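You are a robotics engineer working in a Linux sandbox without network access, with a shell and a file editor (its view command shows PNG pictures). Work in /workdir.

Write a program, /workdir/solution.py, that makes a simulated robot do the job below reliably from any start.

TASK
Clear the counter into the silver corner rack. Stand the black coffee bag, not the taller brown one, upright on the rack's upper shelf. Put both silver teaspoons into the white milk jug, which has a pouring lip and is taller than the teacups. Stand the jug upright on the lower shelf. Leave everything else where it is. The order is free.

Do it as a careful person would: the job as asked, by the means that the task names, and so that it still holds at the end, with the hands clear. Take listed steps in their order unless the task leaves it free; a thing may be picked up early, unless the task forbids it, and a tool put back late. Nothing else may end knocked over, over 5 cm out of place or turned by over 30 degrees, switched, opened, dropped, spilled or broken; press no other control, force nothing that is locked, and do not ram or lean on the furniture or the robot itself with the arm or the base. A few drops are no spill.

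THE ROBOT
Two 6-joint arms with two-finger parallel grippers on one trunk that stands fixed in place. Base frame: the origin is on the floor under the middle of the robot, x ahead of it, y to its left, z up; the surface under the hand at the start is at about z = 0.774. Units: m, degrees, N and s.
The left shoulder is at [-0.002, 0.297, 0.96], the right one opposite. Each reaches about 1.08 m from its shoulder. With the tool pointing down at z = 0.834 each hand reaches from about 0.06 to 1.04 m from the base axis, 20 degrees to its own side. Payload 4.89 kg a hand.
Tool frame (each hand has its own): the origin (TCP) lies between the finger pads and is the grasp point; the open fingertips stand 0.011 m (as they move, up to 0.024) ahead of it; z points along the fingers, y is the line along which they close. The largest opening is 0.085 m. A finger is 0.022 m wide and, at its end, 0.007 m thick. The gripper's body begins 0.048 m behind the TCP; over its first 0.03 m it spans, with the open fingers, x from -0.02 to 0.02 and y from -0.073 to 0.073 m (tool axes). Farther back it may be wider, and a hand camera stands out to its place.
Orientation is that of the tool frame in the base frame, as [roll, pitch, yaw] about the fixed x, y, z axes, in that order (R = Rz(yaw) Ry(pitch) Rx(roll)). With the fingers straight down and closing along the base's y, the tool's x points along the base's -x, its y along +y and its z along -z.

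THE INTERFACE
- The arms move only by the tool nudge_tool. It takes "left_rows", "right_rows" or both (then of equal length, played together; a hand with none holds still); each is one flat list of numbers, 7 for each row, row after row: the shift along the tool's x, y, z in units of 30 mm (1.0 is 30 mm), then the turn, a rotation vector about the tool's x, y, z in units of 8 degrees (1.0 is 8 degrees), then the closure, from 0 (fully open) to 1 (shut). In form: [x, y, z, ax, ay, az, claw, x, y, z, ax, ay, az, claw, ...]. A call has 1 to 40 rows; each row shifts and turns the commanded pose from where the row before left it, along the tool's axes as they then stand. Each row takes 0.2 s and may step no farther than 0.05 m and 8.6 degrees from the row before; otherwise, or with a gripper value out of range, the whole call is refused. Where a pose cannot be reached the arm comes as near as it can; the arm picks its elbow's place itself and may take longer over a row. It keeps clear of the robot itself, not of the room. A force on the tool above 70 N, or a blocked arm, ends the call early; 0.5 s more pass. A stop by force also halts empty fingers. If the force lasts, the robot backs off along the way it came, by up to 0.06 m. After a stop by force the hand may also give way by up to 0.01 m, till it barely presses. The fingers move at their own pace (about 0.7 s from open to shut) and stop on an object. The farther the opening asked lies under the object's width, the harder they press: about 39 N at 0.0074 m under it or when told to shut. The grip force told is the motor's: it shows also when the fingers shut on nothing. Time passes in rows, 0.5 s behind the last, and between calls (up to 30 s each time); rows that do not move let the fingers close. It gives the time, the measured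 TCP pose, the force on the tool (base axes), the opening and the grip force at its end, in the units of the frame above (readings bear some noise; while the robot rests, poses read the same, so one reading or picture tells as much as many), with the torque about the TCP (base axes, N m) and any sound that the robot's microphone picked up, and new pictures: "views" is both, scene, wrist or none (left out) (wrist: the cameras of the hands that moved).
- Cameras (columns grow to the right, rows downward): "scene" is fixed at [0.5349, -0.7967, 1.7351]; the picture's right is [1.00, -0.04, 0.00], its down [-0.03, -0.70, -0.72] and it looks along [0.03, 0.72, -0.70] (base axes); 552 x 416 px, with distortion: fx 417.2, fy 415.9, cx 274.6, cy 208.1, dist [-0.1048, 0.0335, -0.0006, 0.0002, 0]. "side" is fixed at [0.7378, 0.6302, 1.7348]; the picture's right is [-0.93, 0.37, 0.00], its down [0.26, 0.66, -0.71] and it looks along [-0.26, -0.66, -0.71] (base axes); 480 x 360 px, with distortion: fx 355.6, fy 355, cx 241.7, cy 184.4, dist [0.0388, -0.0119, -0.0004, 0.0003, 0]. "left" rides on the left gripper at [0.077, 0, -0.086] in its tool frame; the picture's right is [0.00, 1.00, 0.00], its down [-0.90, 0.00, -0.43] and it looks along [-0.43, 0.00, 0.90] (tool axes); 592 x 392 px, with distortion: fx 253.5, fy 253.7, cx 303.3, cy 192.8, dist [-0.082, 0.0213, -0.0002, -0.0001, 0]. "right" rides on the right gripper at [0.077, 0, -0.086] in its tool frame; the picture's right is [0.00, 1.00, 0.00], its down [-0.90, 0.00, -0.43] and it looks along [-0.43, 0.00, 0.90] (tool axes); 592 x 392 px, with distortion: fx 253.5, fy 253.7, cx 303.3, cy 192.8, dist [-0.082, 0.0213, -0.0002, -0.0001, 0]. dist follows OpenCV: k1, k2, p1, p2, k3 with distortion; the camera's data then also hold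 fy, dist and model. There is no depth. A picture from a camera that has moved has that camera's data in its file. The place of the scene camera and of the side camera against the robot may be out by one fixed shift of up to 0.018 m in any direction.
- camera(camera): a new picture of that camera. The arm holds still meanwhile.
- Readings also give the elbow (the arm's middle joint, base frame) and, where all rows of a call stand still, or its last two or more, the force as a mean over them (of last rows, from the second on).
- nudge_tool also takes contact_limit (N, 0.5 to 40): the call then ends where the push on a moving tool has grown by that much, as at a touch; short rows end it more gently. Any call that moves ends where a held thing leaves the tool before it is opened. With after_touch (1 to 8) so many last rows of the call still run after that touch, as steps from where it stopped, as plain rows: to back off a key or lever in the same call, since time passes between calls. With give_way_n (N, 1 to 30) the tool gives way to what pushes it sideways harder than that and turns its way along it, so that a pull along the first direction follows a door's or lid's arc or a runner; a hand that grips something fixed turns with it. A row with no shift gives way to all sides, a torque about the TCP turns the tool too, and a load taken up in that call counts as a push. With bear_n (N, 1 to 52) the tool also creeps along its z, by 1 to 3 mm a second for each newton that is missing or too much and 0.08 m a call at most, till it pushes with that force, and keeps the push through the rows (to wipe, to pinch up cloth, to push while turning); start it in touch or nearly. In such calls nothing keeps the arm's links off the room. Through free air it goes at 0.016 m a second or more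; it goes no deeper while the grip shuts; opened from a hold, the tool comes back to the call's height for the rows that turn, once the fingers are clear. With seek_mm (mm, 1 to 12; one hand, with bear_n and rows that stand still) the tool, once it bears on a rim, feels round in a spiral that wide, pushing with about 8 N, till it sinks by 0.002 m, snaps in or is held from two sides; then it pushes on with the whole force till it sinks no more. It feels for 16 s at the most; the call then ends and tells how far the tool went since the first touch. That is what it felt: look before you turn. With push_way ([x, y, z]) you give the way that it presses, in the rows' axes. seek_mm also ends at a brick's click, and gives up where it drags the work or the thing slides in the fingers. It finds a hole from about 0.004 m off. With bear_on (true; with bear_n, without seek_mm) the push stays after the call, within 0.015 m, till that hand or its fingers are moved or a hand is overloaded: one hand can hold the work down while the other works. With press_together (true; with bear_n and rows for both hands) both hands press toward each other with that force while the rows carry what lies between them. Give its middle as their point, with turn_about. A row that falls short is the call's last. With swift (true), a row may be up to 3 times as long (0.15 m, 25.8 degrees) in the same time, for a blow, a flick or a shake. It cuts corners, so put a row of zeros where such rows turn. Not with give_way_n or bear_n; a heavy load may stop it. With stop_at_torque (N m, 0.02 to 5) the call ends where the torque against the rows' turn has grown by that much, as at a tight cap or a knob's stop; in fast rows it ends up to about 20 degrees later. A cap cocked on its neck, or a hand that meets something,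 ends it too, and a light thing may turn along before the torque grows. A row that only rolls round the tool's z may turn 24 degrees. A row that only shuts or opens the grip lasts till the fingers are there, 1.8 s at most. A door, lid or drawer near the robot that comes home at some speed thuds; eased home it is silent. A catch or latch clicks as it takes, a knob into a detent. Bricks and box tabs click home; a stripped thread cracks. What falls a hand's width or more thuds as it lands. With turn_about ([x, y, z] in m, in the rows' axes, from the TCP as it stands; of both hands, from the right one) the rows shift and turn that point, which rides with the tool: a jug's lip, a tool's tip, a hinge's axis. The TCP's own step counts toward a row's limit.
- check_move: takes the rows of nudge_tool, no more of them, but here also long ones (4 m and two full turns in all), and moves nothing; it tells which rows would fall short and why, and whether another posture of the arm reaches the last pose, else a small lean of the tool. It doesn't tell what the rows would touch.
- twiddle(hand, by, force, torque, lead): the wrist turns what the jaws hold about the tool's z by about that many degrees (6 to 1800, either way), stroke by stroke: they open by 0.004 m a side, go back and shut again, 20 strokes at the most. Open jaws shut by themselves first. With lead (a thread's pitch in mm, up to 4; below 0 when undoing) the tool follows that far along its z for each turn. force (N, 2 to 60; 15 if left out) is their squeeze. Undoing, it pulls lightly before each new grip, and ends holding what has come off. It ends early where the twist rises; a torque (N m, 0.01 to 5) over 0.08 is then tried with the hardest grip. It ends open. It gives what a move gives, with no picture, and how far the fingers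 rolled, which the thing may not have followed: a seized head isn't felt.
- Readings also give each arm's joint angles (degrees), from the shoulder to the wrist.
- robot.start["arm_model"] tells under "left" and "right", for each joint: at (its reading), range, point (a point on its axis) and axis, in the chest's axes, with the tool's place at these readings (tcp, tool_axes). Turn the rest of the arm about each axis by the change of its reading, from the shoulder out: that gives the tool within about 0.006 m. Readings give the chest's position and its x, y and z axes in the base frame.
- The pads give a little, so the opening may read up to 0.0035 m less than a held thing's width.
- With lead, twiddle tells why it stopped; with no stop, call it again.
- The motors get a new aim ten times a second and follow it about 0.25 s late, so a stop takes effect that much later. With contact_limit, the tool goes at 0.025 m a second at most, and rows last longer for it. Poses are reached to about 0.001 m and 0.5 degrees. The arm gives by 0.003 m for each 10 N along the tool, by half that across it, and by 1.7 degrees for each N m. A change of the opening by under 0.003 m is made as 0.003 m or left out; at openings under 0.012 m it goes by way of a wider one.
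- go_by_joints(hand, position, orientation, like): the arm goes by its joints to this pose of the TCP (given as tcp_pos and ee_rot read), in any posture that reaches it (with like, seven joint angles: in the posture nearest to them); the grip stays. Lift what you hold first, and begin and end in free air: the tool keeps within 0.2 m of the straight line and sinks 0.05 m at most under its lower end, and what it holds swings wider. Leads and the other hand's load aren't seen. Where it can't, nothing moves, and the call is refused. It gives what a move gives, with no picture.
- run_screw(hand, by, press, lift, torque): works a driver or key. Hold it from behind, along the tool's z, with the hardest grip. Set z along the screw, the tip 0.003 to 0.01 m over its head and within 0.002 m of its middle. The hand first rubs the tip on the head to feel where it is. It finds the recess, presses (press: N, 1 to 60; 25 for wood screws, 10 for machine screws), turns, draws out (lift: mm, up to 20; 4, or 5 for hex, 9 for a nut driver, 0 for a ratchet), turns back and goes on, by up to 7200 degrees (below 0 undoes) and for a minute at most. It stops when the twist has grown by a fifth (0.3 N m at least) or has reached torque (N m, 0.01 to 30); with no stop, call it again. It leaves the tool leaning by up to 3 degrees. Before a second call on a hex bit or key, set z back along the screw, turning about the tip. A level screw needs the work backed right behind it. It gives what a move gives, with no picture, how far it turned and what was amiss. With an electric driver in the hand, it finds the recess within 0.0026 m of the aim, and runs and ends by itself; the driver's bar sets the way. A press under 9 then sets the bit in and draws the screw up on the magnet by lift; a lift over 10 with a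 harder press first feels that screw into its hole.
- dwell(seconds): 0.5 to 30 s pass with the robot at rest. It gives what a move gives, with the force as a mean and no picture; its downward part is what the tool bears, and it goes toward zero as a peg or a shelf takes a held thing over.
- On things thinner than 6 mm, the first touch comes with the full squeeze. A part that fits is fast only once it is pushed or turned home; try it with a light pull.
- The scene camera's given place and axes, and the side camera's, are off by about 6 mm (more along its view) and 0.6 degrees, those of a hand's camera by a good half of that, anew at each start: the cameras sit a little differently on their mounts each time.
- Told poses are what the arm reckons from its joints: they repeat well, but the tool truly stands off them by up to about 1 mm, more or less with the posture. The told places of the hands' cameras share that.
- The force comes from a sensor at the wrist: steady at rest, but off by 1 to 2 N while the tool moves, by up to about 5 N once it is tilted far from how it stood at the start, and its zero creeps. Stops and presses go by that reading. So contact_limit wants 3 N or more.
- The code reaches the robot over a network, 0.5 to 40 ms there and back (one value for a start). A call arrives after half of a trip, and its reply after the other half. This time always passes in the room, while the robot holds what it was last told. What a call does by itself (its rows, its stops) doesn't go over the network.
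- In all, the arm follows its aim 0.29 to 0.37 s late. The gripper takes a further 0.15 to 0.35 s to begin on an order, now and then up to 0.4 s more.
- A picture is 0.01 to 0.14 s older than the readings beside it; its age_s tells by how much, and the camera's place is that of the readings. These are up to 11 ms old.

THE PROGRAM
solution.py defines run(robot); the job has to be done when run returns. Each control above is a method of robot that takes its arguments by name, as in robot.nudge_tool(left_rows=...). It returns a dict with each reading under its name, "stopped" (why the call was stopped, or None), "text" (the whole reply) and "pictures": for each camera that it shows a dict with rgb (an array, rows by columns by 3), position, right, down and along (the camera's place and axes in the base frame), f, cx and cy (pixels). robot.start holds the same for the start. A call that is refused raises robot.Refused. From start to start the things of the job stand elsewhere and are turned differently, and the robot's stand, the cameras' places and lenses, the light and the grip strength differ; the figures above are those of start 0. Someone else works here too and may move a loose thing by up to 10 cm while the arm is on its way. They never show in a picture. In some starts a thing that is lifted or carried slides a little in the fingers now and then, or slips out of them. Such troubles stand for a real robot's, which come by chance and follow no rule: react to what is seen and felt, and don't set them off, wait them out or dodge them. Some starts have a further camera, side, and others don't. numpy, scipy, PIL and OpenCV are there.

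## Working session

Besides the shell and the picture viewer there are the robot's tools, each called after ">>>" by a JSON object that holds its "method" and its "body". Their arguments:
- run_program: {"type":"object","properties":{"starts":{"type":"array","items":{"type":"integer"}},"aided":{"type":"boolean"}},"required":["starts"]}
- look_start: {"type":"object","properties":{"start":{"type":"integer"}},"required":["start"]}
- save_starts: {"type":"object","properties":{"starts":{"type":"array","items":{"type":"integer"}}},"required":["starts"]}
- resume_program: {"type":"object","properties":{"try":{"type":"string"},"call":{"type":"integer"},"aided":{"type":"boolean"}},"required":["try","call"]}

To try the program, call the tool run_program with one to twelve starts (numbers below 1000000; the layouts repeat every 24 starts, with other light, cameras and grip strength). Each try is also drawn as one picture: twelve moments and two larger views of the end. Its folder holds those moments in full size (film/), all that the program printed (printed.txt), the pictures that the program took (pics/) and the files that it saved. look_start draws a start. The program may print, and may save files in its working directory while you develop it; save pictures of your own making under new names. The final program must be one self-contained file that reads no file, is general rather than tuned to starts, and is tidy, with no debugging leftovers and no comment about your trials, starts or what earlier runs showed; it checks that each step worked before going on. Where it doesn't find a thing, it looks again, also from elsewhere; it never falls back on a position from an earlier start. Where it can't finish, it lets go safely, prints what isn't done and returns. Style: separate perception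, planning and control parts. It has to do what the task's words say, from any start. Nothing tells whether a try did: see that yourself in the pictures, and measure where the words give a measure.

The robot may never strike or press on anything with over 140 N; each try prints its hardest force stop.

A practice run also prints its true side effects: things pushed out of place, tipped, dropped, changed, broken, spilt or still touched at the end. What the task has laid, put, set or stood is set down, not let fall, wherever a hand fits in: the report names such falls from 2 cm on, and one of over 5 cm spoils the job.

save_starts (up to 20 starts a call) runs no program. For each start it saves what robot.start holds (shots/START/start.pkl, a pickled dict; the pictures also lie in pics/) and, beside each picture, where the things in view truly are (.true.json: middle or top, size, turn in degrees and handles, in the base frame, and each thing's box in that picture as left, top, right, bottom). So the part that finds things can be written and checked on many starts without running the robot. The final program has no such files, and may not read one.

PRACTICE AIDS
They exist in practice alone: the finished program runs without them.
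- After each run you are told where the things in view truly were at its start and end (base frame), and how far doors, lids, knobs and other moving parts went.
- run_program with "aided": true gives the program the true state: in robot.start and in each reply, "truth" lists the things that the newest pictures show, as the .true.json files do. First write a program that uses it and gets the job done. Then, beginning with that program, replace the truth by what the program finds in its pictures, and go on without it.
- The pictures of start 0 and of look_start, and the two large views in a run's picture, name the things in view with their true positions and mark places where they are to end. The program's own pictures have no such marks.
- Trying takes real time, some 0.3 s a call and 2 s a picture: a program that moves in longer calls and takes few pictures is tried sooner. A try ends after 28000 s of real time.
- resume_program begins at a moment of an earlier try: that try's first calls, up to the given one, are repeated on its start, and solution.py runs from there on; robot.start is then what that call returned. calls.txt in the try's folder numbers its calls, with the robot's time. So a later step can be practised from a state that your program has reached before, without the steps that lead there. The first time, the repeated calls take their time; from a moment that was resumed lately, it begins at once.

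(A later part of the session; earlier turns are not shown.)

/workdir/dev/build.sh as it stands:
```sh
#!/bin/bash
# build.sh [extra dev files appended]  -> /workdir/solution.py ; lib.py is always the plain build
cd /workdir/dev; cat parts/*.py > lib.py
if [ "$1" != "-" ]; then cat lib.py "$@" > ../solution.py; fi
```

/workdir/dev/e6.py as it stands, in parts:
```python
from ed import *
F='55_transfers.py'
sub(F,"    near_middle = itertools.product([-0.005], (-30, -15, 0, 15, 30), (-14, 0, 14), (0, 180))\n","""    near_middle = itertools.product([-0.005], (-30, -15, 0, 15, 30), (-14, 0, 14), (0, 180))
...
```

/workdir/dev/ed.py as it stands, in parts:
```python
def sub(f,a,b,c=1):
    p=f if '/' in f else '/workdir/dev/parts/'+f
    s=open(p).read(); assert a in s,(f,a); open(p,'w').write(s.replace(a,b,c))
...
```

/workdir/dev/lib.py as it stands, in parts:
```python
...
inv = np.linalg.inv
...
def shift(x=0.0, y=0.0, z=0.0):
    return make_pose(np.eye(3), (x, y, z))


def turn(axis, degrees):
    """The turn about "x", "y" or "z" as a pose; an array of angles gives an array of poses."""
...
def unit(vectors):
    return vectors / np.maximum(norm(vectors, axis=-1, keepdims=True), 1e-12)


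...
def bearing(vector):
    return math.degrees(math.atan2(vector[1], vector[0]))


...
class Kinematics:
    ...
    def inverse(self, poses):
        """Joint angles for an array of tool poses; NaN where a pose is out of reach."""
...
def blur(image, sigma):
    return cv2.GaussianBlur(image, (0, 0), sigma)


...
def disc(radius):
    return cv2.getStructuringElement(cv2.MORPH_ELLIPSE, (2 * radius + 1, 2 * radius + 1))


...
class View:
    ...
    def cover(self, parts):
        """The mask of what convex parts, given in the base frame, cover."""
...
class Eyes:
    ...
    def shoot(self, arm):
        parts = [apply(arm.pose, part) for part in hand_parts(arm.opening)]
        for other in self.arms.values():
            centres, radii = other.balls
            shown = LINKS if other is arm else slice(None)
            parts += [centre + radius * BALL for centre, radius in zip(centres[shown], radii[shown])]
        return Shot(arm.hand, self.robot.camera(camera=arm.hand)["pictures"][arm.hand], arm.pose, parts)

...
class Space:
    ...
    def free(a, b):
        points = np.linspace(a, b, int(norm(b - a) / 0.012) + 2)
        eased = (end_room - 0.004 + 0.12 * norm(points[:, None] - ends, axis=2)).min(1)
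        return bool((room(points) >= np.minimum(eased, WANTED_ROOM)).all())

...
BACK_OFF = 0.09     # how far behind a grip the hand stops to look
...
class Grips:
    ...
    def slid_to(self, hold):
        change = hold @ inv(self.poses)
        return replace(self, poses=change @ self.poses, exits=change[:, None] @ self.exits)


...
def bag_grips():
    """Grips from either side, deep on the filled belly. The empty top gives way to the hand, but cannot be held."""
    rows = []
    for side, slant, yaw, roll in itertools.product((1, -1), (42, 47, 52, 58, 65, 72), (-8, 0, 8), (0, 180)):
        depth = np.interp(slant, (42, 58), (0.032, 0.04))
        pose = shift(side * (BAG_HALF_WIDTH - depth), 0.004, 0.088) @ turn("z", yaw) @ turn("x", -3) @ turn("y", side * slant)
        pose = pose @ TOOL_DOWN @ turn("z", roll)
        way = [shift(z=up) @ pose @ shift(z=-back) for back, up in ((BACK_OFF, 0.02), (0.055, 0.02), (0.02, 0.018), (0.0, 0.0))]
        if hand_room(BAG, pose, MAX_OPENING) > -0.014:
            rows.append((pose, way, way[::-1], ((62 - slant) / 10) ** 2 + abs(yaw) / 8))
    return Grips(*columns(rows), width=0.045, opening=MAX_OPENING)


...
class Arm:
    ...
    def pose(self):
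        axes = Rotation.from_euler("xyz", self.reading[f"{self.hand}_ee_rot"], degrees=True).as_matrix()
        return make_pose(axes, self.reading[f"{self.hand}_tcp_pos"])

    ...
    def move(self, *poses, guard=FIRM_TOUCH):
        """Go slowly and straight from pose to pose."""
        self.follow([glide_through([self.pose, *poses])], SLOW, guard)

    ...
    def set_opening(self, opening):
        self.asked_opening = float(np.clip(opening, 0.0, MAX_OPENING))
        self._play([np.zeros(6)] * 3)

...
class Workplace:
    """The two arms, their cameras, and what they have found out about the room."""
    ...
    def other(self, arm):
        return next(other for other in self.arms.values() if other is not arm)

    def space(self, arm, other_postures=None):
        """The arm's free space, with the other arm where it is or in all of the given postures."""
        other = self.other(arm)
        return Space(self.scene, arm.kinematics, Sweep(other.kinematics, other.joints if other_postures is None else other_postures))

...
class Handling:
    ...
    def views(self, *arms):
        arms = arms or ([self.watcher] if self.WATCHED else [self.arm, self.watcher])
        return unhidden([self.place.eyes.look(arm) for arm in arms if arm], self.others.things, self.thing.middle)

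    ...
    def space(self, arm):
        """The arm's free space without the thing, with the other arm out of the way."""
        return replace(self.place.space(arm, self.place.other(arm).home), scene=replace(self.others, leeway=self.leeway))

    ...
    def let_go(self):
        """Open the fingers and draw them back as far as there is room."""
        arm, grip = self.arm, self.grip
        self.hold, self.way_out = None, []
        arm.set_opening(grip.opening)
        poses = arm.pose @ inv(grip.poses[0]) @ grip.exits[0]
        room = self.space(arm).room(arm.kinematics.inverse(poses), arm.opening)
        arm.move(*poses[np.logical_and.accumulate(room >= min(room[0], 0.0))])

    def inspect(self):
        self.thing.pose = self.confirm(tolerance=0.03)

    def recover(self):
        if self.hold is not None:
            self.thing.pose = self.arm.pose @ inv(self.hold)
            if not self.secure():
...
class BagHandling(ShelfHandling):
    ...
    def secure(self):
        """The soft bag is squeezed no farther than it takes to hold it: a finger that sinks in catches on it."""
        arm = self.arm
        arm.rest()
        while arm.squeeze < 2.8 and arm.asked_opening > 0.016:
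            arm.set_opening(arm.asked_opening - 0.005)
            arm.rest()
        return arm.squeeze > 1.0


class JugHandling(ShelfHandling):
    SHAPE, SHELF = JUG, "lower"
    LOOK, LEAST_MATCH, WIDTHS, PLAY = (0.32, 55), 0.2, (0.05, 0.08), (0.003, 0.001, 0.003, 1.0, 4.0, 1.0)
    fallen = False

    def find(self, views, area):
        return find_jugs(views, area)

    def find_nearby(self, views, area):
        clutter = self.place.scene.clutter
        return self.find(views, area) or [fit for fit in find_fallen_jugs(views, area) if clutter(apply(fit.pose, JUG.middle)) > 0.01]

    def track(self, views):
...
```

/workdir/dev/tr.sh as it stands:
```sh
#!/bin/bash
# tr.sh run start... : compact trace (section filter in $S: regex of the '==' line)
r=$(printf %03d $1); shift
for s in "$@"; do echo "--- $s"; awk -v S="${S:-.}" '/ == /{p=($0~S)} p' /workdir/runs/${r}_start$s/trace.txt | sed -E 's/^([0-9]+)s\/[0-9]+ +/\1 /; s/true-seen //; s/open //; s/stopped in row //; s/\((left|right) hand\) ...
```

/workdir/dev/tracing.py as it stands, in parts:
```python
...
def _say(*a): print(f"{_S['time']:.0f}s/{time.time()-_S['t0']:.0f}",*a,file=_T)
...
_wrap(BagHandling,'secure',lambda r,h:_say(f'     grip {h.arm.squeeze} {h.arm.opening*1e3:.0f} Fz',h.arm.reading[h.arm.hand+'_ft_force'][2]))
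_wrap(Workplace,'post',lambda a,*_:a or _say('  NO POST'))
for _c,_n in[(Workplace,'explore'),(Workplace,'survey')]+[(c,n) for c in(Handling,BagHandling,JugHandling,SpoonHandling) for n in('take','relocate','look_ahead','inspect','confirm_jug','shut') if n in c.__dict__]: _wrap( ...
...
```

```bash
cd /workdir; cat runs/032_start100/trace.txt
```

```text
140s/17 0 [-31.   1.  10.] bag [ 18. -33.  16.] [-93.0] [3.0, -1.0, -3.3]
142s/24 1 [-0.  1.  0.] bag [ 30. -32.  15.] [-93.0] [2.2, -2.3, -1.8]
144s/30 2 [-30.   0.   0.] bag [ 22. -37.  14.] [-93.0] [3.2, -1.8, -1.9]
146s/37 3 [-1. -1.  0.] bag [ 37. -33.  15.] [-93.0] [2.3, -2.9, -1.4]
148s/43 4 [-29.  -0. -10.] bag [ 25. -38.  14.] [-93.0] [3.1, -1.6, -1.7]
150s/50 5 [ -1.  -0. -20.] bag [ 38. -40.  11.] [-93.0] [1.4, -3.6, 0.0]
152s/56 6 [-30.   0. -21.] bag [ 33. -37.  13.] [-93.0] [2.8, -1.8, -1.5]
154s/60 7 [-60.  -0. -19.] bag [ 32. -36.  14.] [-93.0] [3.1, -1.6, -1.7]
154s/60 end
```

```bash
cd /workdir
cat dev/parts/34_things.py; sed -n 1,140p dev/parts/30_pictures.py
```

```text
# =============================================================================
# Perception: the things of the job
# =============================================================================

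NO_OFFSET = np.zeros((1, 3))
LOOSE = (0.01, 0.01, 0.01, 10.0, 10.0, 10.0)    # how far off a first guess at a fallen thing's pose may be


@dataclass
class Fit:
    pose: np.ndarray
    match: float    # how well the outline lies on edges, up to 1
    seen: float     # how many whole outlines the views show together


def edge_match(views, shape, pose, offsets=NO_OFFSET):
    """The match and the seen amount of a shape's outline, for each of some small offsets from a pose."""
    match, seen = np.zeros((2, len(offsets)))
    for view in views:
        if view.sees(apply(pose, shape.skin[::3])).any():
            edges = outline(view, shape, pose)
            edges = edges[::len(edges.points) // 100 + 1]
            pixels = view.project(apply(pose, edges.points) + offsets[:, None])
            clear = sample(view.clear, pixels) > 0.99
            match += (clear * (sample(view.edges, pixels) * doubled(edges.normals)).sum(-1)).mean(1)
            seen += clear.mean(1)
    return match / (seen + 0.1), seen


def best_match(views, shape, poses, offsets=NO_OFFSET):
    """The best of some poses, each moved by each of the offsets."""
    matches = np.array([edge_match(views, shape, pose, offsets)[0] for pose in poses])
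    i, j = np.unravel_index(matches.argmax(), matches.shape)
    return shift(*offsets[j]) @ poses[i]


def fit_edges(views, shape, pose_of, freedoms, reaches=(4, 3, 2, 2), polarity=0):
    """Draw an outline onto the pictures' edges; pose_of takes as many values, each of a likely size of 1."""
    values = np.zeros(freedoms)
    views = [view for view in views if view.sees(apply(pose_of(values), shape.skin[::3])).any()]
    for reach in reaches:
        matrix, pull = np.eye(freedoms), -values
        for view in views:
            more = edge_equations(view, pose_of, values, outline(view, shape, pose_of(values)), polarity, reach)
            matrix, pull = matrix + 0.2 * more[0], pull + 0.2 * more[1]
        values = values + np.linalg.solve(matrix, pull)
    match, seen = edge_match(views, shape, pose_of(values))
    return Fit(pose_of(values), match[0], seen[0])


def fit_standing(views, shape, pose, **options):
    def moved(values):
        return shift(*values[:3] * (0.01, 0.01, 0.0005)) @ pose @ turn("z", 10 * values[3])

    return fit_edges(views, shape, moved, 4, **options)


def fit_held(views, shape, tool, hold, play):
    """The fit of a thing that may have slid and turned between the fingers; play tells by how much it commonly does."""
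    views, play, fits = [view.no_finer_than(0.0005 + 0.006 * shape.middle[2], tool[:3, 3]) for view in views], np.array(play), []
    ahead = unit(np.cross(tool[:3, 1], UP))
    for sunk, turned in ((1, 1), (10, 2), (10, 14)):
        poses = tool @ turn("y", span(turned, 0.3 + turned / 30) * play[4]) @ inv(hold)
        slides = lattice(np.arange(-sunk, 1.1, 0.5), span(turned / 2, 1.0)).reshape(-1, 2) @ (UP, ahead) * play[0]
        start = inv(tool) @ best_match(views, shape, poses, slides)
        fits.append(fit_edges(views, shape, lambda values: tool @ twist(values * play) @ start, 6))
    return max(fits, key=lambda fit: fit.match - 0.02 * math.log1p(norm(untwist(inv(tool) @ fit.pose @ hold) / play) ** 2))


def level_offsets(reach, step):
    return lattice(span(reach, step), span(reach, step), [0.0]).reshape(-1, 3)


def average(views, images, points):
    """The mean of the views' images at points, which tends to 0 where few views see them."""
    total = count = 0
    batches = np.array_split(points, points.size // 100000 + 1)
    for view, image in zip(views, images):
        pixels = np.concatenate([np.float32(view.project(batch)) for batch in batches])
        clear = sample(view.clear, pixels).reshape(points.shape[:-1] + (1,) * (image.ndim - 2))
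        total, count = total + clear * sample(image, pixels), count + clear
    return total / (count + 0.2)


def peaks(scores, places, count, apart):
    """The indices of the highest scores whose places are some way apart."""
    scores, places = scores.ravel().copy(), places.reshape(-1, 3)
    for _ in range(count):
        if scores.max(initial=0) <= 0:
            return
        index = scores.argmax()
        yield index
        scores[norm(places - places[index], axis=1) < apart] = 0


def overlap(shape, pose, other):
    """Whether two poses of a shape cannot be those of two things."""
    return (shape.distance(apply(inv(pose) @ other, shape.skin)) < 0.005).mean() > 0.3


def distinct(fits, shape):
    """The fits, best first, without those that lie on a better one."""
    kept = []
    for fit in sorted(fits, key=lambda fit: -fit.match):
        if not any(overlap(shape, other.pose, fit.pose) for other in kept):
            kept.append(fit)
    return kept


SEARCH_STEP = 0.003
TEXTURE_NOISE = 0.07


def search_area(middle, reach):
    """A grid of places at the middle's height."""
    return middle + lattice(span(reach[0], SEARCH_STEP), span(reach[1], SEARCH_STEP), [0.0])[:, :, 0]


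def spoon_look(points, gleam):
    """How a lying spoon shows in a view's texture at points of its frame, and where that can be relied on.

    The stem gleams more or less (0 to 1), a soft shadow runs round stem and bowl, and a highlight wanders in the bowl.
    """
    x, y = points[..., 0], points[..., 1]
    stem = np.hypot(x - np.clip(x, -0.066, 0.022), y)
    bowl = np.hypot((x - 0.047) / 0.0255, y / 0.018)
    shadow = np.maximum(np.interp(x, (-0.07, -0.02), (0.3, 0.7)) * bell(stem / 0.012), 0.8 * bell((bowl / 1.3) ** 2))
    light = gleam * bell(stem / 0.0036) - shadow
    busy = np.maximum((0.25 + 0.75 * gleam) * bell(stem / (0.014 - 0.005 * gleam)), bell((bowl / 1.24) ** 1.5))
    near = (stem < 0.024) | (bowl < 1.9)
    return np.stack([light, busy], axis=-1), np.stack([near & (bowl > 0.8), near], axis=-1)


def spoon_match(views, poses):
    """The correlation of the views with a lying spoon's look, for an array of poses."""
    points = lattice(span(0.096, 0.003), span(0.034, 0.002), [0.0]).reshape(-1, 3)
    points[:, 2] = np.interp(points[:, 0], (-0.07, 0.005, 0.02, 0.035), (0.002, 0.012, 0.013, 0.007))
    looks, near = spoon_look(points, np.array([[0.2], [0.55], [1.0]]))
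    looks, points, near = looks[:, None, near[:, 1]], apply(poses, points[near[:, 1]]), near[near[:, 1]]
    weights = np.any([view.sees(points) for view in views], axis=0)[..., None] * near / near.sum(0)

    def centred(values):
        return values - (weights * values).sum(-2, keepdims=True) / (weights.sum(-2, keepdims=True) + 1e-9)

    looks, seen = centred(looks), centred(average(views, [view.texture for view in views], points))
    spreads = (weights * looks ** 2).sum(-2) * ((weights * seen ** 2).sum(-2) + TEXTURE_NOISE ** 2)
    return ((weights * looks * seen).sum(-2) / np.sqrt(spreads + 1e-9) * weights.sum(-2) ** 0.25).mean(-1).max(0)


def fit_spoon(views, pose):
    views = [view for view in views if view.sees(apply(pose, SPOON.skin)).any()] or views[:1]
    for step in (0.002, 0.001, 0.0004):
        moves = lattice(span(4 * step, 2 * step), span(step, step), span(1200 * step, 1200 * step)).reshape(-1, 3)
        poses = np.array([pose @ shift(x, y) @ turn("z", yaw) for x, y, yaw in moves])
        matches = spoon_match(views, poses)
        pose = poses[matches.argmax()]
    return Fit(pose, matches.max(), sum(view.sees(apply(pose, SPOON.skin)).mean() for view in views))


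def track_spoon(views, pose):
    fit = fit_spoon(views, pose)
    return replace(fit, pose=fit_standing(views, SPOON, fit.pose).pose)


def find_spoons(views, area):
    """Fits of a spoon wherever the counter looks most like one, best first."""
    seen = average(views, [view.texture for view in views], area + SPOON.middle)
    yaws = np.arange(0, 360, 8)
    looks, nears = spoon_look(apply(turn("z", -yaws)[:, None], search_area(np.zeros(3), (0.096, 0.096))), 0.55)
    scores = np.zeros((len(yaws), area.size // 3), np.float32)
    for i, channel in itertools.product(range(len(yaws)), range(2)):
        image, look, near = seen[..., channel], looks[i, ..., channel], nears[i, ..., channel]
        mean = near / near.sum()
        variance = cv2.filter2D(image ** 2, -1, mean) - cv2.filter2D(image, -1, mean) ** 2
        product = cv2.filter2D(image, -1, (look - look[near].mean()) / look[near].std() * mean)
        scores[i] += (product / np.sqrt(variance + TEXTURE_NOISE ** 2)).ravel() / 2
    guesses = [shift(*area.reshape(-1, 3)[index]) @ turn("z", yaws[scores[:, index].argmax()])
               for index in peaks(scores.max(0) - 0.25, area, 6, 0.05)]
    return distinct([fit for fit in (fit_spoon(views, guess) for guess in guesses) if fit.match > 0.61], SPOON)


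def fit_flat_spoon(views, tool, hold, play):
    """The fit of a spoon whose stem has snapped over to lie flat between the pads.

    Its turn about its own length does not matter, and is taken out of the pose.
    """
    def rolled(angle, slope):
        axis = shift(-0.026, 0.0, 0.007) @ turn("y", -slope)
        return axis @ turn("x", angle) @ inv(axis)

    fits = {angle: fit_held(views, SPOON, tool, rolled(angle, 8.5) @ hold, play) for angle in (90, -90)}
    angle = max(fits, key=lambda angle: fits[angle].match)
    return replace(fits[angle], pose=fits[angle].pose @ rolled(angle, 0.0))


def find_handle(views, jug):
    """The fit of a spoon that leans in the jug, by its handle over the rim."""
    options = lattice(np.arange(0.0, 360.0, 4.0), (0.019, 0.023, 0.027, 0.031), (8, 13, 18, 23, 28), span(12, 6)).reshape(-1, 4)
    azimuth, radius, lean, skew = options.T
    at_rim = np.tile(shift(z=JUG.mouth[0, 2]), (len(options), 1, 1))
    at_rim[:, 0, 3] = radius
    poses = jug @ turn("z", azimuth) @ at_rim @ turn("x", skew) @ turn("y", 90 + lean) @ shift(0.028, 0.0, -0.007)
    points = apply(poses, lattice(np.linspace(-0.066, -0.022, 12), (-0.003, 0.003), [0.007]).reshape(-1, 3))
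    match, seen = np.zeros((2, len(poses)))
    for view in views:
        pixels = view.project(points)
        clear = sample(view.clear, pixels)
        match -= (clear * (sample(view.edges, pixels) * doubled(unit(pixels[:, -2] - pixels[:, 0]))[:, None]).sum(-1)).mean(1)
        seen += clear.mean(1)
    best = np.argmax(match / (seen + 0.3))
    return Fit(poses[best], match[best] / (seen[best] + 0.1), seen[best])


def fit_jug(views, shape, pose):
    """Refine the pose of the jug or its body, be it standing or fallen."""
    if tilt(pose) < 1:
        return fit_standing(views, shape, pose)
    return fit_edges(views, shape, lambda values: pose @ shift(*shape.middle) @ twist(values * LOOSE) @ shift(*-shape.middle), 6,
                     (5, 4, 4, 3, 2, 2))


def track_jug(views, pose):
    views = [view.no_finer_than(0.0009, pose[:3, 3]) for view in views]
    return fit_standing(views, JUG, best_match(views, JUG, [pose], level_offsets(0.006, 0.002)))


def find_jugs(views, area, attitudes=(shift(),)):
    """Fits of the jug, best first, wherever its body shows in one of the attitudes (poses over a spot of the area)."""
    column = area[:, :, None] + np.outer((0.02, 0.035, 0.05), UP)
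    spots = area[average(views, (1 - view.plain for view in views), column).mean(-1) > 0.5]
    tiles = np.unique(np.floor(spots / 0.1), axis=0, return_inverse=True)[1].ravel()
    scores, fits = np.zeros((len(attitudes), len(spots))), []
    for tile, (i, attitude) in itertools.product(np.unique(tiles), enumerate(attitudes)):
        here = spots[tiles == tile]
        scores[i, tiles == tile] = edge_match(views, JUG_BODY, shift(*here.mean(0)) @ attitude, here - here.mean(0))[0]
    for index in peaks(scores.max(0), spots, 6, 0.02):
        body = fit_jug(views, JUG_BODY, shift(*spots[index]) @ attitudes[scores[:, index].argmax()]).pose
        fits.append(fit_jug(views, JUG, best_match(views, JUG, body @ turn("z", np.arange(0, 360, 7.5)))))
    return distinct([fit for fit in fits if fit.match > 0.36 and fit.seen > 1.2], JUG)


def find_fallen_jugs(views, area):
    """Fits of the jug as it leans on something or lies on its side."""
    attitudes = [turn("z", heading) @ JUG_BODY.resting(turn("y", lean), (0.0, 0.0, 0.035))
                 for lean, count in ((17, 6), (35, 12), (55, 16), (75, 18), (95, 20)) for heading in np.arange(count) * 360 / count]
    return find_jugs(views, area[::2, ::2], attitudes)


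def redness(views, pose):
    """How much the red outweighs the green on a bag's body."""
    body = apply(pose, box(span(0.02, 0.01), span(0.01, 0.01), np.arange(0.03, 0.14, 0.02)))
    red, green, blue = np.median(average(views, (view.rgb / view.white for view in views), body), axis=0)
    return 3 * (red - green) / (red + green + blue + 1e-3)


def track_bag(views, pose):
    """The black bag's fit. It may have slumped a little; the pose is the one that puts its belly right."""
    views = [view.no_finer_than(0.0013, pose[:3, 3]) for view in views]
    start = best_match(views, BAG, pose @ turn("z", span(5, 5)), level_offsets(0.012, 0.003))

    def slumped(values):
        shear = np.eye(4)
        shear[:3, 2] += values[3:] * (0.01, 0.03, 0.01)
        return start @ shift(*values[:2] * 0.01) @ turn("z", 8 * values[2]) @ shear

    fit = fit_edges(views, BAG, slumped, 6, (5, 4, 3, 2), polarity=1)
    upright = shift(z=pose[2, 3]) @ turn("z", bearing(fit.pose[:3, 0]))
    x, y, _ = apply(fit.pose, BAG_BELLY) - apply(upright, BAG_BELLY)
    return replace(fit, pose=shift(x, y) @ upright)


def find_bags(views, area, shape=BAG):
    """Fits of the black or of the brown bag wherever something dark and tall stands, best first."""
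    area = area[::2, ::2]
    column = area[:, :, None] + np.outer((0.03, 0.07, 0.11, 0.15), UP)
    dark = blur(average(views, (np.clip((0.85 - view.grey) / 0.3, 0, 1) for view in views), column).mean(-1), 3.0)
    fits = []
    for index in peaks(dark - 0.3, area, 7, 0.08):
        guesses = shift(*area.reshape(-1, 3)[index]) @ turn("z", np.arange(0, 360, 7.5))
        fits.append(fit_standing(views, shape, best_match(views, shape, guesses, level_offsets(0.036, 0.004)), polarity=1))
    fits = [fit for fit in fits if fit.match > 0.3 and fit.seen > 0.9]
    return distinct([fit for fit in fits if (redness(views, fit.pose) > 0.11) == (shape is BROWN_BAG)], shape)


# =============================================================================
# Perception: pictures and outlines
# =============================================================================

def blur(image, sigma):
    return cv2.GaussianBlur(image, (0, 0), sigma)


def bell(x):
    return np.exp(-x * x)


def disc(radius):
    return cv2.getStructuringElement(cv2.MORPH_ELLIPSE, (2 * radius + 1, 2 * radius + 1))


def sample(image, pixels, outside=0.0):
    """The image's interpolated values at an array of (column, row) places."""
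    places = np.asarray(pixels, np.float32).reshape(-1, 2)
    rows = np.resize(places, (len(places) // 1024 + 1, 1024, 2))
    values = cv2.remap(image, rows, None, cv2.INTER_LINEAR, borderValue=(outside,) * 4)
    return values.reshape((-1,) + image.shape[2:])[:len(places)].reshape(np.shape(pixels)[:-1] + image.shape[2:])


def gradient(grey, sigma):
    """The brightness gradient per pixel, relative to the brightness there."""
    level = np.log(blur(grey, sigma) + 0.5) * 1.5
    return np.dstack([cv2.Sobel(level, -1, 1, 0, scale=0.125), cv2.Sobel(level, -1, 0, 1, scale=0.125)])


def large_patches(mask, size):
    """The mask without its connected patches under that size."""
    labels, _ = ndimage.label(mask, np.ones((3,) * mask.ndim))
    return mask * (np.bincount(labels[labels > 0], minlength=1) >= size)[labels]


def doubled(vectors):
    x, y = vectors[..., 0], vectors[..., 1]
    return np.stack([x * x - y * y, 2 * x * y], axis=-1)


@dataclass
class Lens:
    focal: np.ndarray
    centre: np.ndarray
    distortion: np.ndarray

    @classmethod
    def of(cls, picture):
        return cls(np.array([picture["f"], picture.get("fy", picture["f"])]), np.array([picture["cx"], picture["cy"]]) - 0.5,
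                   np.asarray(picture.get("dist", np.zeros(5)), float))

    def project(self, points):
        """Pixels of points in the camera's frame; those beside or behind it land far outside."""
        depth = np.maximum(points[..., 2], 1e-3)
        x, y = points[..., 0] / depth, points[..., 1] / depth
        k1, k2, p1, p2, k3 = self.distortion
        r2 = np.minimum(x * x + y * y, 3.0)
        gain = 1 + r2 * (k1 + r2 * (k2 + r2 * k3)) + 2 * np.clip(p1 * y + p2 * x, -0.1, 0.1)
        return np.stack([x * gain + p2 * r2, y * gain + p1 * r2], -1).clip(-20, 20) * self.focal + self.centre


class View:
    """A picture with its camera's pose, and these maps of it:

    clear: 1 where nothing known hides what is looked for;
    grey: the brightness relative to the counter and the walls, whose colour is white;
    slope: the brightness gradient;
    edges: its direction as a doubled angle, of length 0 where it is smooth and 1 on a clear edge;
    texture: how much lighter it is than its surroundings (-1 to 1), and how busy (0 to 1);
    plain: 1 on wide, smooth and light surfaces.
    """

    def __init__(self, rgb, lens, pose):
        self.rgb, self.lens, self.pose = np.asarray(rgb), lens, pose
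        rgb = np.float32(rgb)
        self.clear = np.ones(rgb.shape[:2], np.float32)
        grey = rgb.mean(2)
        low, high = np.percentile(grey[::4, ::4], (50, 85))
        self.white = np.maximum(rgb[(grey >= low) & (grey <= high)].mean(0), 1e-3)
        self.grey = (rgb / self.white).mean(2)
        self.slope = gradient(self.grey, 0.8)
        steepness = norm(self.slope, axis=2, keepdims=True)
        grain = np.median(steepness[self.grey > 0.7])
        self.edges = blur(doubled(self.slope) / (steepness ** 2 + (0.01 + 2 * grain) ** 2), 0.8)
        around = cv2.medianBlur(np.clip(self.grey * 150, 1, 255).astype(np.uint8), 61).astype(np.float32) / 150
        self.texture = np.dstack([np.tanh((blur(self.grey, 0.6) - around) / (0.1 + 0.1 * around)), np.minimum(steepness / 0.1, 1)])
        smooth = (norm(gradient(self.grey, 1.3), axis=2) < 0.006 + 1.2 * grain) & (blur(self.grey, 1.5) > 0.55)
        self.plain = cv2.dilate(large_patches(cv2.morphologyEx(np.float32(smooth), cv2.MORPH_OPEN, disc(3)), 1200), disc(3))

    @property
    def eye(self):
        return self.pose[:3, 3]

    def project(self, points):
        return self.lens.project((points - self.eye) @ self.pose[:3, :3])

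    def sees(self, points):
        return sample(self.clear, self.project(points)) > 0.99

    def cover(self, parts):
        """The mask of what convex parts, given in the base frame, cover."""
        mask = np.zeros(self.grey.shape, np.uint8)
        for part in parts:
            ahead = part[(part - self.eye) @ self.pose[:3, 2] > 0.01]
            if len(ahead) > 2:
                hull = cv2.convexHull(np.round(self.project(ahead) * 16).astype(np.int32))
                cv2.fillConvexPoly(mask, hull, 1, shift=4)
        return mask

    def behind(self, parts, margin=3):
        """This view without what the convex parts hide."""
        view = copy.copy(self)
        view.clear = self.clear * (cv2.dilate(self.cover(parts), disc(margin)) == 0)
        return view

    def no_finer_than(self, size, target):
        """This view, shrunk until a pixel covers at least that size at the target."""
        if norm(target - self.eye) / self.lens.focal[0] >= size or len(self.grey) < 150:
            return self
        lens = replace(self.lens, focal=self.lens.focal / 2, centre=self.lens.centre / 2)
        view = View(cv2.pyrDown(np.float32(self.rgb)), lens, self.pose)
        view.clear = cv2.erode(self.clear, disc(2))[::2, ::2].copy()
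        return view.no_finer_than(size, target)


def unhidden(views, things, target):
    """The views without what the things hide of a target."""
    parts = [part for thing in things for part in thing.parts]
    return [view.behind([part for part in parts if norm(part.mean(0) - view.eye) < norm(target - view.eye)]) for view in views]


@dataclass
class Outline:
    """Places where a thing shows an edge in one view."""
    points: np.ndarray    # in the thing's frame
    normals: np.ndarray   # outward, in the picture

    def __getitem__(self, keep):
```

```bash
cd /workdir/dev; cat > x6.py <<'E'

def _run(robot):
    W=Workplace(robot); a=min(W.arms.values(),key=lambda a:a.opening); H=a.pose; R=turn('z',bearing(H[:3,2]))[:3,:3]
    def look(n):
        W.eyes.shoot(W.other(a)); T=_S['truth']; b=[t for t in T if t['name']=='coffee bag' and 'size' not in t][0]; c=(b['centre']-H[:3,3])@R*1e3
        _say(n,np.round((a.pose-H)[:3,3]@R*1e3),'bag',np.round(c),[t['yaw'] for t in T if 'upper' in t['name']][:1],np.round(a.reading[a.hand+'_ft_force']@R,1)); return c
    look('held'); a.set_opening(.085); c0=look('open')
    for drop in (0,.02,.04):
        D=shift(z=-drop)@H; a.move(D); look('down')
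        a.move(shift(*-.04*R[:,0])@D); c=look('back')
        if c[0]>c0[0]-12:
            a.move(shift(*-.08*R[:,0])@D); look('out'); break
        a.move(D)
E
./build.sh tracing.py x6.py; S=bag ./tr.sh 27 21 | tail -8; awk '$2>160 && $2<176' ../runs/027_start21/calls.txt
```

```text
166 stop 20 touch[-0.1, -0.8, 0.5] 0.0464
167 grip 4.4 46 Fz 0.4
167 down dz -4.5 0.0464
174 #23 bag 0.13/0.8 moved 12 [38 29 -3] yaw -2 top 0.229
174 TROUBLE the black coffee bag is not where it was expected in inspect
187 #26 find_bags ['0.55/2.9 [0.879 0.072 1.046] -112', '0.32/3.0 [0.959 0.049 1.046] 77']
187 #26 bag 0.69/2.8 moved 3 [0 14 -3] yaw 3 top 0.228
187 #26 bag 0.32/3.0 moved 2 [-1 69 -3] yaw 175 top 0.228
65 161.7 s nudge_tool
66 166.2 s nudge_tool
67 167.2 s dwell
68 169.0 s nudge_tool
69 173.8 s nudge_tool
70 173.8 s camera
```

>>> {"method": "resume_program", "body": {"try": "027_start21", "call": 67, "aided": true}}

```text
start 21: the program ran to its end; ended at 188 s after 21 calls; force stops 0; side effects: none; picture: runs/033_start21/film.png
truly, at the start (base frame, m): coffee bag middle [0.872, -0.233, 0.898], turned -87.0 degrees; corner rack upper shelf top [0.867, 0.116, 1.045], turned -84.0 degrees; teaspoon middle [0.397, 0.009, 0.789], turned 175.0 degrees; milk jug middle [0.559, 0.085, 0.832], turned 133.0 degrees; teaspoon middle [0.348, 0.457, 0.789], turned 50.0 degrees; corner rack lower shelf top [0.867, 0.116, 0.795], turned -84.0 degrees
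truly, at the end (base frame, m): coffee bag middle [0.901, 0.089, 1.154]; corner rack upper shelf top [0.867, 0.116, 1.045], turned -84.0 degrees; teaspoon middle [0.397, 0.009, 0.789], turned 175.0 degrees; milk jug middle [0.559, 0.085, 0.832], turned 133.0 degrees; teaspoon middle [0.348, 0.457, 0.789], turned 50.0 degrees; corner rack lower shelf top [0.867, 0.116, 0.795], turned -84.0 degrees; corner rack middle [0.847, 0.092, 0.958], turned -84.0 degrees; saucer middle [0.641, -0.069, 0.792], turned -84.0 degrees; coffee bag middle [0.995, -0.309, 0.921], turned -84.0 degrees
```

>>> {"method": "resume_program", "body": {"try": "014_start7", "call": 51, "aided": true}}

```text
start 7: the program ran to its end; ended at 142 s after 20 calls; force stops 0; side effects: coffee bag black tipped; coffee bag black is still touched; picture: runs/034_start7/film.png
truly, at the start (base frame, m): coffee bag middle [0.822, -0.268, 0.896], turned 163.0 degrees; corner rack upper shelf top [0.85, -0.021, 1.043], turned -92.0 degrees; teaspoon middle [0.384, -0.17, 0.787], turned -98.0 degrees; milk jug middle [0.571, 0.023, 0.83], turned 59.0 degrees; teaspoon middle [0.361, 0.075, 0.787], turned -127.0 degrees; corner rack lower shelf top [0.85, -0.021, 0.793], turned -92.0 degrees
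truly, at the end (base frame, m): coffee bag middle [0.894, -0.1, 1.113]; corner rack upper shelf top [0.855, -0.025, 1.043], turned -88.0 degrees; teaspoon middle [0.384, -0.17, 0.787], turned -98.0 degrees; milk jug middle [0.571, 0.023, 0.83], turned 59.0 degrees; teaspoon middle [0.361, 0.075, 0.787], turned -127.0 degrees; corner rack lower shelf top [0.855, -0.025, 0.793], turned -88.0 degrees; corner rack middle [0.833, -0.048, 0.956], turned -88.0 degrees; teacup middle [0.9, 0.213, 0.811], turned -122.0 degrees; saucer middle [0.602, -0.175, 0.79], turned -92.0 degrees; teacup middle [0.797, 0.271, 0.811], turned -107.0 degrees
```

```bash
cd /workdir; cat runs/033_start21/trace.txt runs/034_start7/trace.txt
```

```text
0s/204 held [0. 0. 0.] bag [32. -7. 21.] [-84.0] [-0.7 -0.1  0.4]
169s/210 open [ 1. -0. -1.] bag [ 28. -22.  20.] [-84.0] [-0.2  0.7  0.5]
170s/212 down [-0. -0.  0.] bag [ 26. -21.  21.] [-84.0] [-0.5  0.9  0. ]
172s/219 back [-39.   0.  -0.] bag [-10. -27.  21.] [-84.0] [ 0.4  0.7 -0.3]
176s/232 down [ -0.  -0. -19.] bag [ 18. -34.  10.] [-84.0] [-2.  -1.3  4.6]
178s/239 back [-40.  -0. -21.] bag [  4. -33.  15.] [-84.0] [0.  0.6 1. ]
182s/253 down [ -0.  -0. -40.] bag [ 20. -43.   4.] [-84.0] [-1.6 -1.9  4.8]
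185s/263 back [-40.  -1. -40.] bag [ 17. -40.  10.] [-84.0] [-0.7  0.1  0.3]
188s/268 out [-80.   0. -40.] bag [ 14. -36.  15.] [-84.0] [-0.1 -0.   0.5]
188s/268 end
0s/4 held [0. 0. 0.] bag [31. -9. 15.] [-92.0] [1.5 1.6 0.7]
122s/11 open [ 1.  0. -1.] bag [ 22. -35.  14.] [-92.0] [ 1.2  2.1 -0.2]
123s/14 down [-0.  0.  0.] bag [ 21. -34.  14.] [-92.0] [ 1.3  2.4 -0.6]
125s/22 back [-40.  -0.  -1.] bag [-19. -36.  14.] [-92.0] [ 2.1  1.9 -0.1]
130s/39 down [ -0.   0. -20.] bag [ 19. -43.   1.] [-92.0] [-0.1  0.1  5.8]
132s/48 back [-39.   0. -21.] bag [ -8. -43.   5.] [-92.0] [1.6 1.8 1.1]
137s/64 down [  0.   0. -40.] bag [ 23. -55.  -9.] [-92.0] [-1.1  0.3  5.6]
139s/72 back [-39.  -0. -41.] bag [-23. -78. -20.] [-92.0] [ 0.8  1.9 -0.8]
142s/79 end
```

```bash
cd /workdir/dev; cat ed.py; cat rp.py; cat > e7.py <<'E'
from ed import *
sub('55_transfers','''        change = hold @ inv(self.poses)
        return replace(self, poses=change @ self.poses, exits=change[:, None] @ self.exits)''','''        return replace(self, poses=hold[None], exits=self.exits @ inv(self.poses[0]) @ hold)''')
sub('55_transfers','''        way = [shift(z=up) @ pose @ shift(z=-back) for back, up in ((BACK_OFF, 0.02), (0.055, 0.02), (0.02, 0.018), (0.0, 0.0))]
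''','''        way_in = [shift(z=up) @ pose @ shift(z=-back) for back, up in ((BACK_OFF, 0.02), (0.055, 0.02), (0.02, 0.018), (0.0, 0.0))]
        way_out = [shift(*-back * unit(pose[:2, 2])) @ pose for back in (0.0, 0.036, 0.06, 0.085)]
''')
sub('55_transfers','rows.append((pose, way, way[::-1], ((62','rows.append((pose, way_in, way_out, ((62')
sub('34_things','''def find_bags(''','''def stirred(before, after, bag):
    """The share of a bag's area in which two views from the same place differ."""
    area = before.cover(bag.parts)
    near = cv2.dilate(area, disc(15)) * before.clear * after.clear
    return (near * (abs(blur(after.grey - before.grey, 1.5)) > 0.3)).sum() / ((near * area).sum() + 500)


def find_bags(''')
sub('80_job','''        """Open the fingers and draw them back as far as there is room."""
        arm, grip = self.arm, self.grip
        self.hold, self.way_out = None, []
        arm.set_opening(grip.opening)
        poses = arm.pose @ inv(grip.poses[0]) @ grip.exits[0]
        room = self.space(arm).room(arm.kinematics.inverse(poses), arm.opening)
        arm.move(*poses[np.logical_and.accumulate(room >= min(room[0], 0.0))])
''','''        arm, grip = self.arm, self.grip
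        self.hold, self.way_out = None, []
        arm.set_opening(grip.opening)
        self.draw_back(arm.pose @ inv(grip.poses[0]) @ grip.exits[0])

    def room(self, poses):
        return self.space(self.arm).room(self.arm.kinematics.inverse(poses), self.arm.opening)

    def draw_back(self, poses):
        """Follow the way out as far as there is room."""
        room = self.room(poses)
        self.arm.move(*poses[np.logical_and.accumulate(room >= min(room[0], 0.0))])
''')
sub('80_job','''        return arm.squeeze > 1.0
''','''        return arm.squeeze > 1.0

    def draw_back(self, poses):
        """The foil may cling to a finger. Then the hand stands the bag up again, and wipes down it to get free."""
        for drop in (0.0, 0.02, 0.04, 0.02, 0.04):
            path = shift(z=-drop) @ poses
            if self.room(path).min() > 0:
                self.arm.move(path[0])
                before = self.views()
                self.arm.move(path[1])
                if all(stirred(*pair, self.thing) < 0.15 for pair in zip(before, self.views())):
                    return super().draw_back(path[1:])
                self.arm.move(path[0])
        super().draw_back(poses)
''')
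E
python e7.py; sed -i "s/^_wrap(Workplace,'post'/_wrap(_G,'stirred',lambda r,*a:_say(f'   #{len(_LOG)-1} stirred {r:.2f}'))\n&/" tracing.py; ./build.sh -; sed -n 60,108p parts/32_cameras.py
```

```text
def sub(f,a,b,c=1):
    p=f if '/' in f else '/workdir/dev/parts/'+f
    s=open(p).read(); assert a in s,(f,a); open(p,'w').write(s.replace(a,b,c))
def between(f,a,b,new):
    """replace from the start of a up to (not including) b; b=None: to the end"""
    p=f if '/' in f else '/workdir/dev/parts/'+f
    s=open(p).read(); i=s.index(a); j=len(s) if b is None else s.index(b,i+len(a)); open(p,'w').write(s[:i]+new+s[j:])
"""replay helpers: workplace(run) rebuilds the Workplace from a run's log on a kinematic stand-in robot"""
import os,sys,time,resource
from dv import *
import lib
class Fake:
    class Refused(Exception): pass
    def __init__(s,n):
        s.start,s.th=load(n if n<40 else n%24); s.r=dict(s.start); s.r['stopped']=None
        s.K={h:Kinematics(h,s.start['arm_model'][h],shift(*s.start['chest position'])) for h in HANDS}
        s.T={h:make_pose(Rotation.from_euler('xyz',s.start[h+'_ee_rot'],degrees=True).as_matrix(),s.start[h+'_tcp_pos']) for h in HANDS}
    def put(s,h,T,o):
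        s.T[h]=T; s.r[h+'_tcp_pos']=T[:3,3].tolist(); s.r[h+'_ee_rot']=Rotation.from_matrix(T[:3,:3]).as_euler('xyz',degrees=True)
        s.r[h+'_joint angles']=np.insert(s.K[h].inverse(T),2,0); s.r[h+'_opening']=o
    def dwell(s,**k): return dict(s.r)
    def nudge_tool(s,**k):
        for h in HANDS:
            for r in np.reshape(k.get(h+'_rows',[]),(-1,7)):
                assert norm(r[:3])*.03<=.05 and norm(r[3:6])*8<=8.6,r
                s.T[h]=s.T[h]@twist(np.r_[r[:3]*.03,r[3:6]*8])
            if h+'_rows' in k: s.put(h,s.T[h],.085*(1-r[6]))
        return dict(s.r)
def goto(W,e):
    for h,(P,q,o) in e['arms'].items(): W.robot.put(h,P,o); W.robot.r[h+'_joint angles']=np.insert(q,2,0)
    for a in W.arms.values(): a.reading=dict(W.robot.r); a.asked_opening=a.opening
def shot(W,i):
    e=W.log[i]; goto(W,e); W.robot.camera=lambda camera:dict(pictures={camera:e['pic']}); return W.eyes.shoot(W.arms[e['cam']])
def view(W,i): return W.eyes.view(shot(W,i))
def workplace(run,cache=True):
    R=Fake(int(run.split('start')[1])); W=Workplace(R); W.robot=R; W.log=log(run); f=f'/workdir/runs/{run}/wp.pkl'
    if cache and os.path.exists(f):
        W.eyes.mounts,P,cl,W.scene.spots,W.scene.wall=pickle.load(open(f,'rb'))
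        T=[p is not None and Thing(s,p) or None for s,p in zip((RACK,BROWN_BAG,BAG,JUG,SPOON,SPOON),P)]
        W.found=Inventory(*T[:4],T[4:]); W.scene.things=W.found.things; W.scene.counter=P[0][2,3]
        W.scene.clutter=DistanceField(np.unpackbits(cl[0],count=np.prod(cl[1])).reshape(cl[1])>0,*cl[2:]); return W
    S=[shot(W,i) for i,e in enumerate(W.log) if e['tag']=='survey']; W.eyes.calibrate(S); cache or mem('calib')
    V=[W.eyes.view(s) for s in S]; cache or mem('views'); F=W.found=take_inventory(V); cache or mem('inv'); V=past(V,F.things,7)
    W.scene=Scene(F.rack.pose[2,3],find_wall(V,F.rack.pose),F.things,*map_clutter(V,F)); c=W.scene.clutter; cache or mem('clutter')
    pickle.dump((W.eyes.mounts,[t and t.pose for t in (F.rack,F.brown_bag,F.bag,F.jug,*F.spoons)],(np.packbits(c.values<=0),c.values.shape,c.origin,c.step),W.scene.spots,W.scene.wall),open(f,'wb'))
    return W
def true_workplace(n):
    R=Fake(n); W=Workplace(R); W.robot=R; W.scene,T=true_scene(R.th); W.found=Inventory(T['rack'],T['brown'],T.get('bag'),T.get('jug'),T['spoons'])
    for h,a in W.arms.items(): R.put(h,a.kinematics.forward(a.home),.085)
    for a in W.arms.values(): a.reading=dict(R.r)
    return W
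def survey_views(run,n=12):
    W=workplace(run); return W,[view(W,i) for i,e in enumerate(W.log[:n]) if e['tag'] in('survey','start') and e['cam'] in HANDS],true_workplace(int(run.split('start')[1]))
exec(open('/workdir/dev/tracing.py').read().split("def _say")[1].split('\n',1)[1].split('class _Robot')[0]); _S={}
SH={'corner rack':RACK,'brown coffee bag':BROWN_BAG,'black coffee bag':BAG,'milk jug':JUG,'teaspoon':SPOON}
def seen(W,*ids):
    """views as Handling.views gives them, and the expected pose"""
    e=W.log[ids[-1]]; _S['truth']=e['truth']; th=Thing(SH[e['what']],e['expect'])
    return unhidden([view(W,i) for i in ids],[Thing(SH[n],p) for n,p in e['things'] if n in SH and not np.allclose(p,th.pose)],th.middle),th.pose
versus=_versus
        cells = np.round(FLOWERS @ turn("z", yaw)[:2, :2].T / step).astype(int) + border
        votes = sum(padded[i:i + rows, j:j + columns] for i, j in cells)
        if votes.max() > best_score:
            x, y, _ = places.reshape(-1, 3)[votes.argmax()]
            best_score, best_pose = votes.max(), shift(x, y, ROUGH_COUNTER_HEIGHT) @ turn("z", yaw)
    return best_pose


def sight_flowers(view, rack, reach):
    """The lower shelf's flowers that show near where this rack pose puts them, and their pixels."""
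    step, points, pixels = 0.001, [], []
    around = lattice(*[span(reach + 0.023, step)] * 2, [0.0])[:, :, 0]
    near = norm(around, axis=-1) <= reach
    for flower in np.c_[FLOWERS, np.full(len(FLOWERS), SHELF_HEIGHTS["lower"])]:
        places = view.project(apply(rack, flower + around))
        match = flower_match(sample(view.grey, places, 1.0), step) * near
        if match.max() > 0.72 and sample(view.clear, places).min() > 0.99:
            points.append(flower)
            pixels.append(np.average(places.reshape(-1, 2), 0, np.clip(match - match.max() + 0.05, 0, 1).ravel()))
    return np.reshape(points, (-1, 3)), np.reshape(pixels, (-1, 2))


def fit_rack(views, rack, height_spread):
    """Refine the rack's pose; also gives how many flower sightings agree with it."""
    start, agreeing = rack, 0
    for reach in (0.02, 0.008):
        sightings = [(view, *sight_flowers(view, rack, reach)) for view in views]

        def moved(values):
            return start @ shift(*values[:3] / 1000) @ turn("z", values[3])

        def misses(values):
            pixels = [view.project(apply(moved(values), points)) - seen for view, points, seen in sightings]
            return np.r_[np.vstack(pixels).ravel(), values[2] / 1000 / height_spread]

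        fit = least_squares(misses, np.zeros(4), loss="soft_l1", f_scale=0.5)
        rack, agreeing = moved(fit.x), int((norm(fit.fun[:-1].reshape(-1, 2), axis=1) < 1.5).sum())
    return rack, agreeing


def find_rack(views):
    """The rack's pose, which also gives the counter's height, or None."""
    guesses = []
    for guess in map(spot_rack, views):
        if all(gap(guess, other)[0] > 0.015 for other in guesses):
            guesses.append(guess)
    rack, agreeing = max((fit_rack(views, guess, 0.02) for guess in guesses), key=lambda fit: fit[1], default=(None, 0))
    return rack if agreeing >= 10 else None
Traceback (most recent call last):
  File "/workdir/dev/e7.py", line 2, in <module>
    sub('55_transfers','''        change = hold @ inv(self.poses)
    ~~~^^^^^^^^^^^^^^^^^^^^^^^^^^^^^^^^^^^^^^^^^^^^^^^^^^^^^^^^^^
  File "/workdir/dev/ed.py", line 3, in sub
    s=open(p).read(); assert a in s,(f,a); open(p,'w').write(s.replace(a,b,c))
      ~~~~^^^
FileNotFoundError: [Errno 2] No such file or directory: '/workdir/dev/parts/55_transfers'
```

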